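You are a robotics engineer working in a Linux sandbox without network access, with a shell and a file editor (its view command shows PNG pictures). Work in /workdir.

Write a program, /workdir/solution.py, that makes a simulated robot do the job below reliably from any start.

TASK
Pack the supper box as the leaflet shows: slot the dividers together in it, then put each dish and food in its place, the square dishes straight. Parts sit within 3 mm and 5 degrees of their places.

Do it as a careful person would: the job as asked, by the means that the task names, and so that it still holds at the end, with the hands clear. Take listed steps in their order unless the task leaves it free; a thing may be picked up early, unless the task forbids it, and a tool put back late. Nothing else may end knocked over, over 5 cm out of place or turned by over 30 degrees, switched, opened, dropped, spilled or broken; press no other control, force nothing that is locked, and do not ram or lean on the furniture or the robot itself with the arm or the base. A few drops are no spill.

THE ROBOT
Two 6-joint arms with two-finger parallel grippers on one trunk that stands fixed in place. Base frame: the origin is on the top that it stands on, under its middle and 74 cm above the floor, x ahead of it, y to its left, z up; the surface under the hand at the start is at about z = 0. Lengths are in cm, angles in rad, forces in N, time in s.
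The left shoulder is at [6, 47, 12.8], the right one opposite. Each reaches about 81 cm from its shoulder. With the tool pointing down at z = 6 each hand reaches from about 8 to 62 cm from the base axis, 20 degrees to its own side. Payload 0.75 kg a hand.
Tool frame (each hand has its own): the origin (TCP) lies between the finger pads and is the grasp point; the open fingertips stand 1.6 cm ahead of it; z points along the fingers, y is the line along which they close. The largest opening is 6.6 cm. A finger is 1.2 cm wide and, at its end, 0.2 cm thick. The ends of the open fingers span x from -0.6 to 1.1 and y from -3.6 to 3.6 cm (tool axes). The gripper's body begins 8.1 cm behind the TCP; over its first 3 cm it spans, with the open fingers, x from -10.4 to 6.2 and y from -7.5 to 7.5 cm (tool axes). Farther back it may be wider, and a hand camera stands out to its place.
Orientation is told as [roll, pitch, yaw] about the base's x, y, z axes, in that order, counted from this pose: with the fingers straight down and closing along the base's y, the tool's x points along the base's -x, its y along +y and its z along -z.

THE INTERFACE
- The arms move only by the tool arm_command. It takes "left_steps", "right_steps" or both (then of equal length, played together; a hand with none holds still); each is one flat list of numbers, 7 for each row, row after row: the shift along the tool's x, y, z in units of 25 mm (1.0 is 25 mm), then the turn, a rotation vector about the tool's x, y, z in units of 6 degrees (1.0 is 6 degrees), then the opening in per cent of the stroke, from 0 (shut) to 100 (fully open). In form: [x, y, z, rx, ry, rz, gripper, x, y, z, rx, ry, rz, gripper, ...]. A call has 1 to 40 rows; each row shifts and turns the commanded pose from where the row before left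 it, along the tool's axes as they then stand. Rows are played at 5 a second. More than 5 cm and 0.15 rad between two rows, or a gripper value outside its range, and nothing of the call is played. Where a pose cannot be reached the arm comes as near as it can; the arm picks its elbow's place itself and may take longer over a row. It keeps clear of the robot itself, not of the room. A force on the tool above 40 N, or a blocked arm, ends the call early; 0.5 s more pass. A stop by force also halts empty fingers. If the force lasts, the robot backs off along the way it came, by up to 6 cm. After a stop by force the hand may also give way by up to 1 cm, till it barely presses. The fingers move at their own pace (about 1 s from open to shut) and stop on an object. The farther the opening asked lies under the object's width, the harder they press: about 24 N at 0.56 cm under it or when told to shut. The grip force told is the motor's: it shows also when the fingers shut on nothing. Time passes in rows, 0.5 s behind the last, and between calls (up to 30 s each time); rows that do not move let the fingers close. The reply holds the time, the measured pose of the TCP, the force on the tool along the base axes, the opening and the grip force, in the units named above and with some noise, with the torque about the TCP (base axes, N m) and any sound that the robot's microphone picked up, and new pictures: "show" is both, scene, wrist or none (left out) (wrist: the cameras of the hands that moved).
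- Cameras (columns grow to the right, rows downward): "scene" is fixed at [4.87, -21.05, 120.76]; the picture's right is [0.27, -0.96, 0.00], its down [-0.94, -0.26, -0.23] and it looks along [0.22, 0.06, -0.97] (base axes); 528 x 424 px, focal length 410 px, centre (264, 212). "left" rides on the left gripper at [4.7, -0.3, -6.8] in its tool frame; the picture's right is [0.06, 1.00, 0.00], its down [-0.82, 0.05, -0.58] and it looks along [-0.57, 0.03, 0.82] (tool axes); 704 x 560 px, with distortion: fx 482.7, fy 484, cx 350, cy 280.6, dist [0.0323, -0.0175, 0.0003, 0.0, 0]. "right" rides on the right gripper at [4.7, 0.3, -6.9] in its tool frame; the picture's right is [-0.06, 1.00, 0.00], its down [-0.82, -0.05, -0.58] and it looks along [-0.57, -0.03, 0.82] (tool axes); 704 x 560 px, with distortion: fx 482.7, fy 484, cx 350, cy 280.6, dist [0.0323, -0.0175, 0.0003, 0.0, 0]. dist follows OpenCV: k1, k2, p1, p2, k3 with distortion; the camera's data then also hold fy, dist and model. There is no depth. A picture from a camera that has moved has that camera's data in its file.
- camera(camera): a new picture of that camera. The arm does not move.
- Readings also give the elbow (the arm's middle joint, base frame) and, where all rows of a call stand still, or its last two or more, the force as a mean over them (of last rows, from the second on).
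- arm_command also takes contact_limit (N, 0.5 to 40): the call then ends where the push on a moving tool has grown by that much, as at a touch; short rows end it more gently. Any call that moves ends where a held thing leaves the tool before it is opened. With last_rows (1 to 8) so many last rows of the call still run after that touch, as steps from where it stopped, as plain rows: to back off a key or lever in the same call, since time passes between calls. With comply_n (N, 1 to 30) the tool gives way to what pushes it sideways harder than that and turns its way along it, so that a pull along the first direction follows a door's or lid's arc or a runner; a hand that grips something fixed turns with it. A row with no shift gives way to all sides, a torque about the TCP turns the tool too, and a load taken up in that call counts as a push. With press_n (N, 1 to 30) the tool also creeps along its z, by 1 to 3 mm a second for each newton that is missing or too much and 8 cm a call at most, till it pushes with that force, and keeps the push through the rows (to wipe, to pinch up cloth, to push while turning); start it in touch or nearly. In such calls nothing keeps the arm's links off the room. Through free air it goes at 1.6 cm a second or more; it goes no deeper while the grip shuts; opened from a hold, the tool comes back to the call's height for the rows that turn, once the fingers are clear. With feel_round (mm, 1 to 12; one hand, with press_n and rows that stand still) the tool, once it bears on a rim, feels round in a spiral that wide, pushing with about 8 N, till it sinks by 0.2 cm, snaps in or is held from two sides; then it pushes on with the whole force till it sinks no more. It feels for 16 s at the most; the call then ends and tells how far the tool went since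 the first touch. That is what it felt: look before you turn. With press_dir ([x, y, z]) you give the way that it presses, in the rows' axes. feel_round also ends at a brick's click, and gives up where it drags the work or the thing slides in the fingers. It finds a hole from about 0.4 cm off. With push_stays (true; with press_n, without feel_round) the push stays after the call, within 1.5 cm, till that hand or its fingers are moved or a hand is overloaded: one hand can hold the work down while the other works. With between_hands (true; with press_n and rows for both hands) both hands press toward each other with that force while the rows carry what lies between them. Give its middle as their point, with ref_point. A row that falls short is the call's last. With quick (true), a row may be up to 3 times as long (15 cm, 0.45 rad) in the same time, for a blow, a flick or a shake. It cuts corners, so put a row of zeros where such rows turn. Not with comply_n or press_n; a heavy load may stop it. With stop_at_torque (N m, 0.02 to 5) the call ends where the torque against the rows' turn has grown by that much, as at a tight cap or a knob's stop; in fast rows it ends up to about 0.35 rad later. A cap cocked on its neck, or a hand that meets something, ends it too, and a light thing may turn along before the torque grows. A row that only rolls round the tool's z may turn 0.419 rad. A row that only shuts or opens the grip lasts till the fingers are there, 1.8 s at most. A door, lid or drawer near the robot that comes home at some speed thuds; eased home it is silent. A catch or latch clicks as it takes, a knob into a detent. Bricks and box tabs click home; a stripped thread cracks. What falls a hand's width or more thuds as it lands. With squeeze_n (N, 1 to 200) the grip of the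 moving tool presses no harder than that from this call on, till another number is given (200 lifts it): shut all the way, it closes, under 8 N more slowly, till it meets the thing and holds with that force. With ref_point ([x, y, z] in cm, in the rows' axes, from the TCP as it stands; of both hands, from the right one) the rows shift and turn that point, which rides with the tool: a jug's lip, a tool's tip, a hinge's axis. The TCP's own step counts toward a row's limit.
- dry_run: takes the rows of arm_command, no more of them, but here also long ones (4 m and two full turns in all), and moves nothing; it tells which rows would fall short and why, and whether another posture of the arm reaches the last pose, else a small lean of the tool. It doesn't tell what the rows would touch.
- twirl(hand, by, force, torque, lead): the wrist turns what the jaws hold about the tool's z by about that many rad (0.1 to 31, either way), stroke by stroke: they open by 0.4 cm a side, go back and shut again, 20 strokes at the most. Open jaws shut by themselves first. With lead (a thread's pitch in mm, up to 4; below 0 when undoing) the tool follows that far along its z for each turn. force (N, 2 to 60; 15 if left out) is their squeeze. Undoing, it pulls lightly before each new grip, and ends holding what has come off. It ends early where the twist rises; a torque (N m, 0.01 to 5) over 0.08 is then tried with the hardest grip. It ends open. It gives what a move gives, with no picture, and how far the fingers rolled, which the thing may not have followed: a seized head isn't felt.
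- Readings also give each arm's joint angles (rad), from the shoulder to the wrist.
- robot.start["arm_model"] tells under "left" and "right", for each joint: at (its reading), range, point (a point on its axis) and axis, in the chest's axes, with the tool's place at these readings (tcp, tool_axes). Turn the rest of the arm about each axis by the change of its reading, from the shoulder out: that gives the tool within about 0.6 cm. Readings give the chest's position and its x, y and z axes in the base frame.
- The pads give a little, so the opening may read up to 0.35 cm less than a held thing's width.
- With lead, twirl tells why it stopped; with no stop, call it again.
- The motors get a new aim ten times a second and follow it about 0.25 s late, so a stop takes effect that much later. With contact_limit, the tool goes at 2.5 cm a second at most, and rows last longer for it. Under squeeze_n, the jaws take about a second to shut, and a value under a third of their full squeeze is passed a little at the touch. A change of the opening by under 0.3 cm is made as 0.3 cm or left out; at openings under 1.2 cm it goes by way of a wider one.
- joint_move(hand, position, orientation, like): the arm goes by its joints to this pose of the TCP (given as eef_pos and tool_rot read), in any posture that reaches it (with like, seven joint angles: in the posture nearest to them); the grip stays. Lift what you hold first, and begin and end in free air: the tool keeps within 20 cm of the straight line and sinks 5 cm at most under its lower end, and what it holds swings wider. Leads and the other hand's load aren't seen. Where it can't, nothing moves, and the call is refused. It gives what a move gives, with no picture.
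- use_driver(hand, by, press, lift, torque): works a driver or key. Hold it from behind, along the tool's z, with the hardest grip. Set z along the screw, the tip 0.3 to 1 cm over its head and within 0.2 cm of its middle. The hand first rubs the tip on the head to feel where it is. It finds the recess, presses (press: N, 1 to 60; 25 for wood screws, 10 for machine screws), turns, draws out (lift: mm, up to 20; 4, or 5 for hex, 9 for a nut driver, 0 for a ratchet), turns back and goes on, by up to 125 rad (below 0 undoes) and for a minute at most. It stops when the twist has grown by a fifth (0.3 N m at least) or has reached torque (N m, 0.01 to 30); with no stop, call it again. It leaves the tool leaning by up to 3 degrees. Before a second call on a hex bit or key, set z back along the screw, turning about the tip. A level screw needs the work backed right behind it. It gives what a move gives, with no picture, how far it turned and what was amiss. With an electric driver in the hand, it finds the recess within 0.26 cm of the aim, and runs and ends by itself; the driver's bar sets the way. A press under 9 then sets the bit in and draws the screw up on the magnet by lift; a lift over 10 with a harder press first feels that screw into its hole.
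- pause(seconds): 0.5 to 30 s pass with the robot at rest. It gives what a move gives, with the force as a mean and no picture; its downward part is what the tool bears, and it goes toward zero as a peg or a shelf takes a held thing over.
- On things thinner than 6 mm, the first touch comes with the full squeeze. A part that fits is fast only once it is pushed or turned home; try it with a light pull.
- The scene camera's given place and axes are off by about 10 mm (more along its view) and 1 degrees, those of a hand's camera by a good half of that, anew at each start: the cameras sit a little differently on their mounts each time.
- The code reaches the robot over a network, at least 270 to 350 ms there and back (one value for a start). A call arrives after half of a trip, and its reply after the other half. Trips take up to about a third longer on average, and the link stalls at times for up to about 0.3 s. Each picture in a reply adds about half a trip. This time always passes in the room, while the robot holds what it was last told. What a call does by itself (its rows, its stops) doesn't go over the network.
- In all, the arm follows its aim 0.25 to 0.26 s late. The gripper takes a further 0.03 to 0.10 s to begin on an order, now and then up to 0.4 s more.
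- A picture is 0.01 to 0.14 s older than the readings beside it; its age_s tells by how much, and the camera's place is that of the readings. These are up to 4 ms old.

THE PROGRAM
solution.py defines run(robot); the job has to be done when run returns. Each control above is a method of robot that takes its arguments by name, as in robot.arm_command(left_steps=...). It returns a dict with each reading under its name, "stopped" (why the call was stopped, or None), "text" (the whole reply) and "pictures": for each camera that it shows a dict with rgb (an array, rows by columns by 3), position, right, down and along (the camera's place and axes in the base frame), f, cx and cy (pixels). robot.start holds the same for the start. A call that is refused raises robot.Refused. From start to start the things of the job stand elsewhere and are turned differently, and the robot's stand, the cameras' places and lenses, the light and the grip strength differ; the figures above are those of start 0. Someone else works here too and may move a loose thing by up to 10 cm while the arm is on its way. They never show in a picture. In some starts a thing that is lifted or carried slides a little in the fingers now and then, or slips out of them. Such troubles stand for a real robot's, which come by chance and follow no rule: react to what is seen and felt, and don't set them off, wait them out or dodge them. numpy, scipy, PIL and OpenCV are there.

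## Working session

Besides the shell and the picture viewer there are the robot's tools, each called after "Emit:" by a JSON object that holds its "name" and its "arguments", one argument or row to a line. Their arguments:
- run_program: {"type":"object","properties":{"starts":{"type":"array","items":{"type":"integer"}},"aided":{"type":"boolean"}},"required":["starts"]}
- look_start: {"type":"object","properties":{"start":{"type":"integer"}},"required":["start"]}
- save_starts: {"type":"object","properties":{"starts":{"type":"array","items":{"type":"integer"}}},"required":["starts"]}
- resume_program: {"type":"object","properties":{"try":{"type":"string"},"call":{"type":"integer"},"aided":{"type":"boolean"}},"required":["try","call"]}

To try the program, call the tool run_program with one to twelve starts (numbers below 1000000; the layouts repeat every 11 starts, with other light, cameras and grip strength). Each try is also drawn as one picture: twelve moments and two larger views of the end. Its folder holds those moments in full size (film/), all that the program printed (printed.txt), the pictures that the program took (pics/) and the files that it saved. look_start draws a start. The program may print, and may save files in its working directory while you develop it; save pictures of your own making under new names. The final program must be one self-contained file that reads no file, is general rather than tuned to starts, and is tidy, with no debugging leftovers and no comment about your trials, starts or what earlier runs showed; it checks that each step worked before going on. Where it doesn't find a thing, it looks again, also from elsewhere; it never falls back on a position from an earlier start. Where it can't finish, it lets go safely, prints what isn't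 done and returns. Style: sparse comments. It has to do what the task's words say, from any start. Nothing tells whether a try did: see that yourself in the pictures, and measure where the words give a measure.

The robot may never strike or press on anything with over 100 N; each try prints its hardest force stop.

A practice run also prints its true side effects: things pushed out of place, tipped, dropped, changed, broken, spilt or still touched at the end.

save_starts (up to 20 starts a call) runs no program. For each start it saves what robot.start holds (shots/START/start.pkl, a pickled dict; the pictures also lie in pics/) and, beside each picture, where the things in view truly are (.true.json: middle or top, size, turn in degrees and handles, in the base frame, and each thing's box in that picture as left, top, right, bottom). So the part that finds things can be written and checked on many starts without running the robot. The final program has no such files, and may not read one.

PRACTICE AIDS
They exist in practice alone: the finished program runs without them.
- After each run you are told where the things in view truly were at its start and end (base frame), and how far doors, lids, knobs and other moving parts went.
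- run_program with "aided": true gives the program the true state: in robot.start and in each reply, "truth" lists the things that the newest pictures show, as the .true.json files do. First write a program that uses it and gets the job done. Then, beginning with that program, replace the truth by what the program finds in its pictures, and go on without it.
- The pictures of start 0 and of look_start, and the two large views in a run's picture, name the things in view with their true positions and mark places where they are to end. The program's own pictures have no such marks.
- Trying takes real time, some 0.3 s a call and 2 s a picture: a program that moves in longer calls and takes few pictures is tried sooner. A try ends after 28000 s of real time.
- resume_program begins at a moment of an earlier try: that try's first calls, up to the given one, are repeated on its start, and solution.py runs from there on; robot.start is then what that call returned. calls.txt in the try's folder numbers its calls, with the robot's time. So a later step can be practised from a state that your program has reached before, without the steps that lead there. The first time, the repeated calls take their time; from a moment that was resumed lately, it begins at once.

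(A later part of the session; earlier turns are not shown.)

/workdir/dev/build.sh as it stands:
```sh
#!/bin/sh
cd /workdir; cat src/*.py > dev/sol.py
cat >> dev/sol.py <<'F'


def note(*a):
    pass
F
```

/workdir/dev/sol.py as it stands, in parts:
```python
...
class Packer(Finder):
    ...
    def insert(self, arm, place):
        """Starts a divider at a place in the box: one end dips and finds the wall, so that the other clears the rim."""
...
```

```bash
cd /workdir; cat src/80_packer.py src/90_run.py; cat dev/harness.py
```

```text
class Packer(Finder):
    """Moves the things to their places."""

    def effort(self, arm, tools, widths, thing):
        """The cost of each tool pose (inf where it is barred) and the gap around the hand there."""
        costs, blocks = strain(arm, tools), self.obstacles(thing)
        gaps = np.full(costs.shape, -1.0)
        for width in np.unique(widths):
            chosen = np.isfinite(costs) & (widths == width)
            if chosen.any():
                points, radii = hand_balls(width + 0.4, fine=True)
                points = moved(tools[chosen], points)
                near = [part for part in blocks if distance_to([part], points[:, 0]) < 20]
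                leeway = self.leeway(*arm.balls(arm.solve(tools[chosen])))
                free = ((points[..., 2] - radii).min(-1) > 0.05) & (leeway > 0.1)
                gaps[chosen] = np.where(free, distance_to(near, points, radii), -1)
                costs[chosen] += np.maximum(2 - leeway, 0) ** 2
        costs += 4 * np.maximum(0.8 - gaps, 0) ** 2 + 15 * np.maximum(0.1 - gaps, 0)
        return np.where(gaps > -0.18, costs, np.inf), gaps

    def onward(self, thing):
        """The cost of getting a thing to its place for each arm and way to grip it, and that of a detour."""
        tools = self.box @ thing.drop @ thing.place @ thing.grips
        costs = np.array([self.effort(arm, tools, thing.widths[:, None], thing)[0].min(1) for arm in self.arms])
        aside = np.abs(thing.grips[:, 0, 0, 3]) > 3
        costs[:, aside] = np.inf
        best = (costs + thing.fees).min(1, keepdims=True)
        if np.isinf(best).all():
            raise Trouble(f'the place of the {thing.kind.name} is out of reach')
        # A divider passes from hand to hand only if one of them holds it off its middle.
        passed = np.minimum(best[::-1] + 5, best + 10)
        detours = np.where(aside, passed, passed[::-1] + 5) if thing.divider else best.min() + 2.5
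        return dict(zip(self.arms, thing.fees + np.minimum(costs, detours))), np.max(detours)

    def above(self, arm, tool):
        centres, radii = arm.balls(arm.solve(tool))
        return shift(z=max(TRAVEL_HEIGHT + 0.6 - (centres[:, 2] - radii).min(), 0)) @ tool

    def stuck(self, arm):
        return arm.held and self.slotted(arm.held, arm.load()).any()

    def rise(self, arm):
        """Lifts a hand, unless that would lift the box."""
        tool = self.above(arm, arm.tool())
        if tool[2, 3] > arm.tool()[2, 3] + 0.5 and not self.stuck(arm):
            arm.slide(tool, learn=0)

    def choose(self, thing):
        """The arm, grip, width and opening that promise most."""
        options = []
        for arm, onward in self.onward(thing)[0].items():
            costs = self.effort(arm, thing.pose @ thing.grips, thing.widths[:, None], thing)[0]
            costs += onward[:, None] + self.random.uniform(0, 0.3, costs.shape)
            way, spin = cheapest(costs)
            options.append((costs[way, spin], arm, thing.grips[way, spin], thing.widths[way]))
        cost, arm, grip, width = min(options, key=first)
        note('choose', thing.kind.name, [option[0] for option in options], arm.name, lean(thing.pose @ grip @ UPSIDE_DOWN) / DEG, grip[:3, 3], width)
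        if np.isinf(cost):
            raise Trouble(f'the {thing.kind.name} is out of reach')
        wider = np.linspace(0, 1.6, 17)
        gaps = self.effort(arm, np.array([thing.pose @ grip] * len(wider)), width + wider, thing)[1]
        return arm, grip, width, min(width + 0.4 + wider[gaps > np.minimum(gaps[0], wider / 2) - 0.03].max(), FULL_OPENING)

    def take(self, arm, thing, pose, grip, width, standoff, doubt=0.4):
        """From the standoff, looks at a thing once more, goes in and grips it."""
        kind, view = thing.kind, self.snap(arm)
        spread = [0.1 if thing.divider else doubt, doubt, 0.05, 0.01, 0.01, doubt / kind.radius]
        fits = [kind.fit([view], pose @ shift(y=across), spread, (30, 14, 6, 3, 3), self.obstacles(thing), 0, level(pose))
                for across in ((0, 0.4, -0.4) if thing.divider else (0,))]
        seen, share = max(fits, key=lambda fit: fit[1] * kind.colouring([view], fit[0]))
        note('take', kind, view, share, kind.colouring([view], seen), seen, offset(pose, seen))
        if share < 0.4 or kind.colouring([view], seen) < 0.3:
            raise Trouble(f'the {kind.name} was not where it had been')
        if doubt < 0.1 or not kind.period:
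            seen = shift(*(seen - pose)[:3, 3] * (doubt > 0.1)) @ pose
        arm.settle(standoff @ seen @ grip, np.eye(4), corners((1, width, 0)), 0.15)
        arm.nudge(seen @ grip, 3)
        arm.set_jaws(0, thing.squeeze)
        note('gripped', arm.opening, width, offset(seen @ grip, arm.tool()))
        if not 0.75 * width - 0.25 < arm.opening < width + 0.5:
            arm.set_jaws(min(width + 1.5, FULL_OPENING))
            raise Trouble(f'the {kind.name} was not gripped well')
        # The pads centre the thing along their closing line only.
        arm.hold = shift(*offset(arm.tool(), seen @ grip)[:3] * [1, 0, 1]) @ inverse(grip)
        arm.held, arm.width, thing.pose = thing, width, None

    def pick(self, thing):
        thing.sure, boxed = False, self.in_box(thing.pose)
        arm, grip, width, opening = self.choose(thing)
        self.park(self.other(arm))
        arm.jaws = opening
        self.travel(arm, arm.solve(self.above(arm, thing.pose @ grip)))
        pose = self.as_read(self.snap(arm), thing.pose) if boxed else thing.pose
        standoff = shift(z=moved(pose, thing.kind.points)[:, 2].max() + 1 - (pose @ grip)[2, 3])
        arm.slide(standoff @ pose @ grip)
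        self.take(arm, thing, pose, grip, width, standoff, 0.08 if boxed else 0.4)
        self.rise(arm)

    def release(self, arm, gap):
        thing = arm.held
        arm.held, thing.pose = None, arm.load()
        thing.tries += self.in_box(thing.pose) and not thing.divider
        arm.set_jaws(min(arm.width + 0.4 + np.clip(gap, 0, 1), FULL_OPENING))

    def gauge(self, arm):
        """Measures with an arm's own camera how a thing sits in its hand; returns the picture."""
        kind, view, tool = arm.held.kind, self.snap(arm), arm.tool()
        squashed = tool @ np.diag([1, min((arm.opening + 0.2) / arm.width, 1), 1, 1]) @ arm.hold
        seen, share = kind.fit([view], squashed, [0.3, 0.1, 0.2, 0.02, 0.1, 0.03], (40, 20, 10, 5, 3, 3), play=0, frame=tool)
        seen = seen @ inverse(squashed) @ arm.load()
        note('gauge', kind, view, share, seen, (inverse(arm.tool()) @ seen - arm.hold)[:3, 3], offset(arm.load(), seen)[3:] / DEG)
        if share > 0.4:
            arm.hold = inverse(tool) @ seen
        return view

    def watch(self, arm):
        """Measures with the other arm's camera how a thing sits in the hand."""
        kind, pose = arm.held.kind, arm.load()
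        views = self.inspect(moved(pose, kind.hull), 20 + 0.3 * kind.size[0], [self.other(arm)], [])
        if not views:
            return
        seen, share = kind.fit(views, pose, [0.5, 0.5, 0.4, 0.05, 0.05, 0.03], (30, 14, 6, 3, 3), play=0.1)
        note('watch', kind, views, share, seen, offset(pose, seen)[:3], offset(pose, seen)[3:] / DEG)
        if share > 0.4:
            arm.hold = inverse(arm.tool()) @ seen

    def spot_check(self, arm):
        """Measures with the other arm's camera where a held divider is over the box; tells whether it was as expected."""
        thing, kind = arm.held, arm.held.kind
        arm.relax()
        points = np.vstack([moved(arm.load(), kind.hull), moved(self.box, BOX_RIM)])
        views = self.inspect(points, 20 + 0.3 * kind.size[0], [self.other(arm)], [], arm.load()[:3, 0])
        pose = arm.load()
        for view in views:
            self.anchor(view)
        seen, share, clear = self.fit_divider(thing, views, pose, 0.5) if views else (pose, 0, False)
        note('watch', kind, views, share, clear, seen, offset(pose, seen)[:3], offset(pose, seen)[3:] / DEG)
        if share < 0.4:
            raise Trouble(f'the {kind.name} cannot be seen in the hand')
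        arm.hold = inverse(arm.tool()) @ self.follow_box(views) @ seen
        return clear and (np.abs(moved(inverse(pose) @ seen, thing.ends) - thing.ends) < [0.15, 0.15, 0.4]).all()

    def vantage(self, arm, tool):
        """A pose at or beside a tool pose from which the hand's camera sees the box, past the load, in both directions."""
        steps = grid(*[np.arange(-9, 10, 3)] * 2)
        tools, eye = np.array([shift(*step) @ tool for step in steps]), arm.mount[None, :3, 3]
        fingers, worth, joints = finger_mask(arm, arm.opening, 10), 16, arm.solve(tools)
        for line in BOX_LINES:
            points = moved(inverse(tools) @ self.box, line)
            hidden = (marked(fingers, project(arm.lens, moved(inverse(arm.mount), points))) | (length(points - eye) > 26)
                      | blocked([(arm.hold, arm.held.kind.size / 2 + 0.2)], eye, points))
            worth = np.minimum(worth, (~hidden).sum(1))
        good = within_limits(joints) & (self.room(arm, joints) > 0) & (np.abs(joints - arm.solve(tool)).max(1) < 0.5)
        best = np.argmax(worth * good - 0.5 * length(steps))
        note('vantage', steps[best], worth[best], worth[24])
        return tools[best]

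    def put(self, arm, place, gap):
        thing, kind = arm.held, arm.held.kind
        self.park(self.other(arm))
        over = self.above(arm, place @ inverse(arm.hold))
        self.travel(arm, arm.solve(self.vantage(arm, over) if self.in_box(place) else over))
        aim = self.as_read(self.gauge(arm), place)
        arm.slide(over, shift(z=BOX_HEIGHT + 0.7 - kind.foot(aim)) @ aim @ inverse(arm.hold))
        arm.settle(shift(z=0.4) @ aim, arm.hold, corners(kind.size * [0.7, 0.7, 0]), [0.07, 0.07, 0.2])
        arm.nudge(aim @ inverse(arm.hold), 2)
        note('put', offset(aim, arm.load()))
        self.release(arm, gap)
        thing.pose = place
        self.rise(arm)

    def insert(self, arm, place):
        """Starts a divider at a place in the box: one end dips and finds the wall, so that the other clears the rim."""
        thing = arm.held
        hovers = np.array([place @ shift(*end + [-0.4 * np.sign(end[0]), 0, SLOT_DEPTH + 0.5]) @ turn(Y, 1.5 / end[0]) @ shift(*-end)
                           for end in thing.ends])
        which = np.argmin(strain(arm, self.box @ hovers @ inverse(arm.hold)) + self.random.uniform(0, 0.5, 2))
        hover, forward = hovers[which], (self.box @ place)[:3, 0] * (-1, 1)[which]
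        way = 0.28 * forward - [0, 0, 1]
        self.travel(arm, arm.solve(self.above(arm, shift(z=1) @ self.box @ hover @ inverse(arm.hold))))
        for k in range(6):
            agreed = self.spot_check(arm)
            arm.settle(self.box @ hover, arm.hold, thing.ends, [0.1, 0.12, 0.2], way)
            note('hover', which, moved(inverse(self.box @ hover) @ arm.load(), thing.ends) - thing.ends, agreed)
            if k and agreed:
                break
        arm.feel(2.7 * way, 0.3 / thing.ends[1, 0] / abs(arm.tool()[2, 2]))
        # By now the divider has turned level in the fingers and pushed the box a little.
        arm.hold = inverse(arm.tool()) @ shift(z=arm.load()[2, 3]) @ level(arm.load())
        self.move_box(shift(*0.4 * forward) @ self.box)
        self.work_in(arm)

    def work_in(self, arm):
        """Looks how a held divider stands; pushes it in if both ends are in their slots, else takes it out again."""
        thing = arm.held
        self.spot_check(arm)
        arm.set_jaws(0)
        note('ends', moved(inverse(self.box @ thing.place) @ arm.load(), thing.ends) - [0, 0, SLOT_DEPTH / 2])
        if self.slotted(thing, arm.load()).all():
            arm.press(arm.tool()[2, 3] - (arm.load() - thing.drop @ thing.place)[2, 3] + 0.2, 22)
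            arm.relax()
            self.release(arm, 1)
        elif self.stuck(arm):
            self.draw_out(arm)
        self.rise(arm)

    def draw_out(self, arm):
        """Pulls the lower end of a divider out of its slot while the other hand holds the box down."""
        pose, helper = arm.load(), self.other(arm)
        spots = [flat(x, 9.3 * way, 0, BOX_HEIGHT) for x in (-11, -7, 0, 7, 11) for way in (1, -1)]
        spots += [flat(13.8 * way, y, np.pi / 2, BOX_HEIGHT) for y in (-6, 6) for way in (1, -1)]
        _, tool = self.come_over([helper], self.box @ spots, 2, arm.held)
        helper.settle(shift(z=0.6) @ tool, np.eye(4), np.zeros((1, 3)), 0.15)
        helper.slide(shift(z=-0.2) @ tool, learn=0)
        helper.press(tool[2, 3] - 1, 18)
        lifted = shift(z=0.6) @ arm.tool()
        away = shift(*level(pose)[:3, 0] * np.sign(pose[2, 0]) * 2.6) @ lifted
        arm.slide(lifted, away, self.above(arm, shift(z=2) @ away), pace=0.4, learn=0)
        self.rise(helper)

    def come_over(self, arms, spots, opening, thing):
        """Brings both fingertips of an arm over one of the spots on an edge; returns the arm and the tool pose there."""
        tools = np.array([spot @ pointing(yaw * DEG, tilt * DEG) for spot in spots for yaw in (90, -90) for tilt in range(-45, 46, 5)])
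        costs = np.array([self.effort(arm, shift(z=0.5) @ tools, opening, thing)[0] + 10 * (1 + tools[:, 2, 2]) for arm in arms])
        if len(arms) == 1:
            rooms = np.min([self.room(arms[0], arms[0].solve(shift(z=up) @ tools), 0) for up in (0, 5)], 0)
            costs += np.where(rooms > 0, np.maximum(3 - rooms, 0), np.inf)
        which, best = cheapest(costs)
        arm = arms[which]
        note('over', costs.min(), arm.name, lean(tools[best] @ UPSIDE_DOWN) / DEG, tools[best])
        if np.isinf(costs.min()):
            raise Trouble('the place to press on is out of reach')
        self.park(self.other(arm))
        arm.jaws = opening
        self.travel(arm, arm.solve(shift(z=2.5) @ self.above(arm, tools[best])))
        return arm, self.as_read(self.snap(arm), tools[best])

    def seat(self, thing):
        """Pushes a divider home with both fingertips on its edge, where it stands highest."""
        place = self.box @ thing.place
        slope = thing.pose[2, 0] * np.sign(thing.pose[:3, 0] @ place[:3, 0])
        along = np.clip(slope * thing.ends[1, 0] ** 2, -3.2, 3.2)
        proud = thing.pose[2, 3] - place[2, 3] + slope * along + abs(slope) * FULL_OPENING / 2
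        note('seat', along, proud)
        thing.sure, thing.tries = False, thing.tries + 1
        arm, tool = self.come_over(self.arms, [place @ shift(along, 0, SLOT_DEPTH / 2)], FULL_OPENING, thing)
        arm.settle(shift(z=proud + 0.7) @ tool, np.eye(4), corners((0, FULL_OPENING, 0)), 0.15)
        arm.slide(shift(z=proud - 0.2) @ tool, learn=0)
        arm.press(tool[2, 3] - 0.8, min(18 + 4 * thing.tries, 30))
        thing.pose = shift(z=np.clip(arm.tool()[2, 3] - tool[2, 3], 0, SLOT_DEPTH - 0.5)) @ self.box @ thing.place
        self.rise(arm)

    def relay(self, arm):
        """A free place on the table from which a thing gets on best, and the gap there; None if there is none."""
        thing = arm.held
        spots = self.random.uniform([8, -45, -np.pi], [58, 45, np.pi], (1500, 3))
        poses = np.array([flat(*spot, thing.kind.size[2] / 2) for spot in spots])
        blocks = self.obstacles(thing) + self.furniture + POLE + STANDS
        poses = poses[distance_to(blocks, poses[:, None, :3, 3]) > thing.kind.radius + 2.5]
        poses = poses[np.isfinite(strain(arm, poses @ inverse(arm.hold)))][:150]
        costs, gaps = self.effort(arm, poses @ inverse(arm.hold), arm.width, thing)
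        costs += np.min([(strain(other, poses[:, None, None] @ thing.grips).min(2) + onward).min(1)
                         for other, onward in self.onward(thing)[0].items()], 0)
        note('relay', len(poses), costs.min(initial=np.inf))
        return (poses[costs.argmin()], gaps[costs.argmin()]) if np.isfinite(costs).any() else None

    def meeting(self, giver):
        """The giver's joints, and a grip and width for the other hand, for a handover in the air."""
        thing, taker = giver.held, self.other(giver)
        mine, radii = hand_balls(giver.opening + 1)
        theirs = moved(giver.hold @ thing.grips, np.array([hand_balls(width + 2)[0] for width in thing.widths])[:, None])
        apart = np.min([(length(theirs - centre) - radii - radius).min(-1) for centre, radius in zip(mine, radii)], 0)
        fees = self.onward(thing)[0][taker][:, None] + np.maximum(3 - apart, 0) + np.where(apart > 1, 0, np.inf)
        ways, spins = np.unravel_index(np.argsort(fees, None)[:40], fees.shape)
        poses = np.array([shift(*self.random.uniform([18, -20, 14], [45, 20, 32])) @ turn(Z, self.random.uniform(0, 2 * np.pi))
                          @ motion(np.r_[0, 0, 0, self.random.normal(0, self.random.choice([0.1, 1]), 3)]) for _ in range(3000)])
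        joints = giver.solve(poses @ inverse(giver.hold))
        poses, joints = poses[within_limits(joints)], joints[within_limits(joints)]
        tools = poses[:, None] @ thing.grips[ways, spins]
        reaches = taker.solve(np.array([tools, tools @ shift(z=-8)]))
        costs = np.where(within_limits(reaches).all(0), stiffness(reaches).sum(0), np.inf)
        costs += fees[ways, spins] + (2 * stiffness(joints) + 1 - poses[:, 2, 2])[:, None]
        for k, j in zip(*np.unravel_index(np.argsort(costs, None)[:300], costs.shape)):
            if (np.isfinite(costs[k, j]) and self.room(taker, reaches[1, k, j], mate=joints[k]) > 1
                    and self.room(giver, joints[k], mate=reaches[1, k, j]) > 1):
                note('meeting', costs[k, j], apart[ways[j], spins[j]], poses[k][:3, 3], lean(poses[k]) / DEG)
                return joints[k], thing.grips[ways[j], spins[j]], thing.widths[ways[j]]
        raise Trouble(f'the {thing.kind.name} cannot be handed over')

    def hand_over(self, giver):
        thing, taker = giver.held, self.other(giver)
        joints, grip, width = self.meeting(giver)
        self.park(taker)
        self.travel(giver, joints)
        self.watch(giver)
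        pose, taker.jaws = giver.load(), min(width + 2.2, FULL_OPENING)
        tool = pose @ grip
        self.travel(taker, taker.solve(tool @ shift(z=-8)))
        standoff = shift(*-(1 - moved(inverse(grip), thing.kind.points)[:, 2].min().clip(-3, 0)) * tool[:3, 2])
        taker.slide(standoff @ tool)
        self.take(taker, thing, pose, grip, width, standoff)
        self.release(giver, 1)
        thing.pose = None
        giver.slide(giver.tool() @ shift(z=-7), learn=0)

    def deliver(self, arm):
        """Takes what an arm holds to its place, or passes it on."""
        thing = arm.held
        places = self.box @ thing.place @ thing.spins
        costs, gaps = self.effort(arm, thing.drop @ places @ inverse(arm.hold), arm.width, thing)
        best = costs.argmin()
        note('deliver', thing.kind.name, arm.name, costs[best], gaps[best])
        if costs[best] < self.onward(thing)[1] + 1 and not (thing.divider and abs(inverse(arm.hold)[0, 3]) > 3):
            return self.insert(arm, thing.place @ thing.spins[best]) if thing.divider else self.put(arm, places[best], gaps[best])
        spot = None if thing.divider else self.relay(arm)
        return self.put(arm, *spot) if spot else self.hand_over(arm)

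    def recover(self):
        """Notes a lost load and lifts the hands."""
        for arm in self.arms:
            if arm.held:
                arm.play([arm.aimed()] * 4)
                if arm.opening < 0.3 * arm.width:
                    thing, pose = arm.held, level(arm.load())
                    arm.held, thing.pose = None, thing.kind.resting(pose, 0)
            try:
                self.rise(arm)
            except Trouble as trouble:
                print(f'Lifting the hand: {trouble}.')

    def pack(self, thing):
        """Works on a thing until it is seen in its place; tells whether it needed a touch."""
        tries, thing.sure, thing.done = thing.tries, thing.sure and not thing.done, False
        twin = self.things[2]
        for _ in range(30):
            note('step', self, thing)
            try:
                holders = [arm for arm in self.arms if arm.held]
                if holders:
                    (self.work_in if self.stuck(holders[0]) else self.deliver)(holders[0])
                elif not thing.sure:
                    self.locate(thing)
                elif self.in_place(thing):
                    thing.done = True
                    return thing.tries > tries
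                elif self.slotted(thing, thing.pose).all():
                    self.seat(thing)
                elif thing is self.things[1] and twin.pose is not None and lean(thing.pose) > lean(twin.pose) + 0.3:
                    thing.pose, twin.pose, thing.sure = twin.pose, thing.pose, False
                else:
                    self.pick(thing)
            except Trouble as trouble:
                print(f'Packing the {thing.kind.name}: {trouble}.')
                self.recover()
        raise Trouble(f'the {thing.kind.name} is not in its place')

    def pack_all(self):
        """Packs everything, then goes over it again until nothing needs a touch."""
        for thing in self.things:
            self.pack(thing)
        for _ in range(3):
            for thing in self.things:
                thing.tries += 1
            if not any([self.pack(thing) for thing in self.things if not thing.divider]):
                break

    def let_go(self, arm):
        """Sets down what an arm still holds and folds it away."""
        self.rise(arm)
        if arm.held:
            spot = None if self.stuck(arm) else self.relay(arm)
            if spot:
                self.put(arm, *spot)
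            else:
                arm.press(0, 8)
                arm.relax()
                self.release(arm, 1)
                self.rise(arm)
        self.park(arm)


def run(robot):
    packer = Packer(robot)
    try:
        packer.take_stock()
        packer.pack_all()
        print('The supper box is packed.')
    except Trouble as trouble:
        print(f'Giving up: {trouble}. Not in place:', ', '.join(thing.kind.name for thing in packer.things if not thing.done))
    for arm in packer.arms:
        try:
            packer.let_go(arm)
        except Trouble as trouble:
            print(f'The {arm.name} arm is not folded away: {trouble}.')
"""dev wrapper: logging, overlays, checkpoints"""
import sys,os,pickle,time,traceback,glob
sys.path.insert(0,'/workdir/dev')
import sol; from sol import *
from rec import Rec,Replay,load,unpack,End
import show
from mont import mont
np.set_printoptions(precision=2,suppress=True,linewidth=250)
NAMES={BOWL:"little blue bowl",WHITE_DISH:"square white dish",GREEN_DISH:"square green dish",RADISH:"simmered radish round",SALMON:"grilled salmon piece",OMELETTE:"rolled omelette slice",RICE:"moulded rice cake",POT:"lidded soy pot",SWEET:"pink bean sweet",LONG_DIVIDER:'long divider',SHORT_DIVIDER:'short divider'}
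ARM=('errors','aim','sag','band','way','jaws','hold','width','gain')
def state(p):
    return dict(arms=[{**{k:getattr(a,k) for k in ARM},'held':a.held and p.things.index(a.held)} for a in p.arms],things=[{k:v for k,v in vars(t).items() if k in('pose','sure','tries','done')} for t in p.things],
                rest={k:v for k,v in vars(p).items() if k not in('arms','things')})
def restore(p,S):
    for a,d in zip(p.arms,S['arms']):
        for k in ARM: setattr(a,k,d.get(k,np.zeros(6)))
        a.set_errors(d['errors']); a.held=None if d['held'] is None else p.things[d['held']]
    for t,d in zip(p.things,S['things']): vars(t).update(d if isinstance(d,dict) else dict(pose=d[0],sure=d[1]))
    vars(p).update(S['rest'])
def overlay(v,kind,pose):
    im=show.base(v); p=inverse(v.camera)@pose
    try:
        P,_,_=kind.outline(p,90); show.dots(im,project(v.lens,moved(p,P)),(255,255,0))
    except Exception: pass
    return im
class Log:
    def __init__(s,robot,base=0,pics=True):
        s.r=robot; s.f=open('log.txt','w'); s.base=base; s.p=None; s.t0=time.time(); s.k=0; s.pics=pics; os.makedirs('ov',exist_ok=True); os.makedirs('ck',exist_ok=True)
    def fmt(s,a):
        if isinstance(a,(View,Packer)): return ''
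        if isinstance(a,Thing): return a.kind.name
        if isinstance(a,Kind): return a.name
        if isinstance(a,(float,np.floating)): return '%.2f'%a
        if isinstance(a,(list,tuple)): return ' '.join(s.fmt(b) for b in a)
        if isinstance(a,np.ndarray) and a.shape==(4,4): return '<%.2f %.2f %.2f y%.1f t%.1f>'%(*a[:3,3],heading(a)/DEG,lean(a)/DEG)
        if isinstance(a,np.ndarray): return ' '.join(str(a).split())
        return str(a)
    def truth(s,kind,pose):
        s.d=None; T=[t for t in s.r.last.get('truth') or [] if t['name']==NAMES.get(kind)]; B=s.r.truth.get('lacquer supper box')
        if not T or not B or s.p.box is None: return ''
        tb=flat(*B['centre'][:2],B['yaw']*DEG); tb=tb@turn(Z,np.pi*(tb[:2,0]@s.p.box[:2,0]<0)); M=s.p.box@inverse(tb)
        t=min(T,key=lambda t:length(moved(M,np.array([t['centre']]))[0]-pose[:3,3])); tp=M@flat(*t['centre'][:2],t['yaw']*DEG,t['centre'][2]); per=kind.period/DEG
        s.d=level(pose)[:3,:3].T@(tp-pose)[:3,3]
        return ' TRUE d%s y%.1f t%d'%(s.fmt(level(pose)[:3,:3].T@(tp-pose)[:3,3]),((heading(tp)-heading(pose))/DEG+per/2)%per-per/2 if per else 0,t['tilt'])
    def __call__(s,tag,*a):
        n=s.base+s.r.n; line=s.fmt(a)
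        kind=next((x for x in a if isinstance(x,Kind)),None); pose=next((x for x in a if isinstance(x,np.ndarray) and x.shape==(4,4)),None)
        views=[v for x in a for v in (x if isinstance(x,list) else [x]) if isinstance(v,View)]
        if kind and pose is not None:
            line+=s.truth(kind,pose)
            if views and s.pics: mont([show.text(overlay(v,kind,pose),'%d %s'%(n,tag)) for v in views],'ov/%03d_%s.jpg'%(n,tag),len(views))
        if tag=='step': pickle.dump(state(a[0]),open('ck/%d.pkl'%n,'wb'))
        s.f.write('%d t%.0f r%.0f %s %s\n'%(n,s.r.last['time_s'],time.time()-s.t0,tag,' '.join(line.split()))); s.f.flush()
class Abort(BaseException): pass
def go(robot,resume=None,body=None,record=True,troubles=6,cheat=False):
    robot=Rec(robot) if record else robot; log=Log(robot,resume[1] if resume else 0); sol.note=log
    left=[troubles]
    def pr(*a):
        log('PRINT',*a); print(*a); left[0]-=1
        if left[0]<0: raise Abort()
    sol.print=pr
    init=Packer.__init__
    def hooked(p,r):
        log.p=p
        if resume:
            now=r.start; r.start=pickle.load(open('/workdir/runs/%s/start.pkl'%resume[0],'rb')); init(p,r)
            restore(p,pickle.load(open('/workdir/runs/%s/ck/%d.pkl'%resume,'rb')))
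            for a in p.arms: a.read(now)
        else: init(p,r)
        pickle.dump(r.start,open('start.pkl','wb'))
    Packer.__init__=hooked
    if cheat:
        watch=Packer.watch
        def cheated(p,arm,*a):
            out=watch(p,arm,*a); pose=arm.tool()@arm.hold; log.truth(arm.held.kind,pose)
            if log.d is not None and abs(log.d[0])>.25: log('CHEAT',log.d); arm.hold=arm.hold@shift(log.d[0])
            return out
        Packer.watch=cheated
    if resume: Packer.take_stock=lambda p:None
    try: body(Packer(robot)) if body else sol.run(robot)
    except Abort: log('ABORT')
    except Exception: log('CRASH',traceback.format_exc()); print(traceback.format_exc()[-600:])
    finally: Packer.__init__=init
def auto(robot,cands):
    for name,n in cands:
        r=load('/workdir/runs/%s/rec.pkl'%name); base=int(open('/workdir/runs/%s/log.txt'%name).readline().split()[0]) if 'calibrated' not in open('/workdir/runs/%s/log.txt'%name).read() else 0
        if n-base<len(r) and all(np.abs(np.subtract(r[n-base][2][h+'_eef_pos'],robot.start[h+'_eef_pos'])).max()<.5 for h in('left','right')): return name,n
    raise SystemExit('no match')
```

```bash
cd /workdir; sh dev/build.sh; cat > solution.py <<'F'
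import sys; sys.path.insert(0,'/workdir/dev'); import harness
def run(robot): harness.go(robot,troubles=14)
F
rm -rf w/src_039; cp -r src w/src_039; df -h /workdir | tail -1; du -sh runs
```

```text
/dev/vda        252G   11G   71G  13% /
7.8G	runs
```

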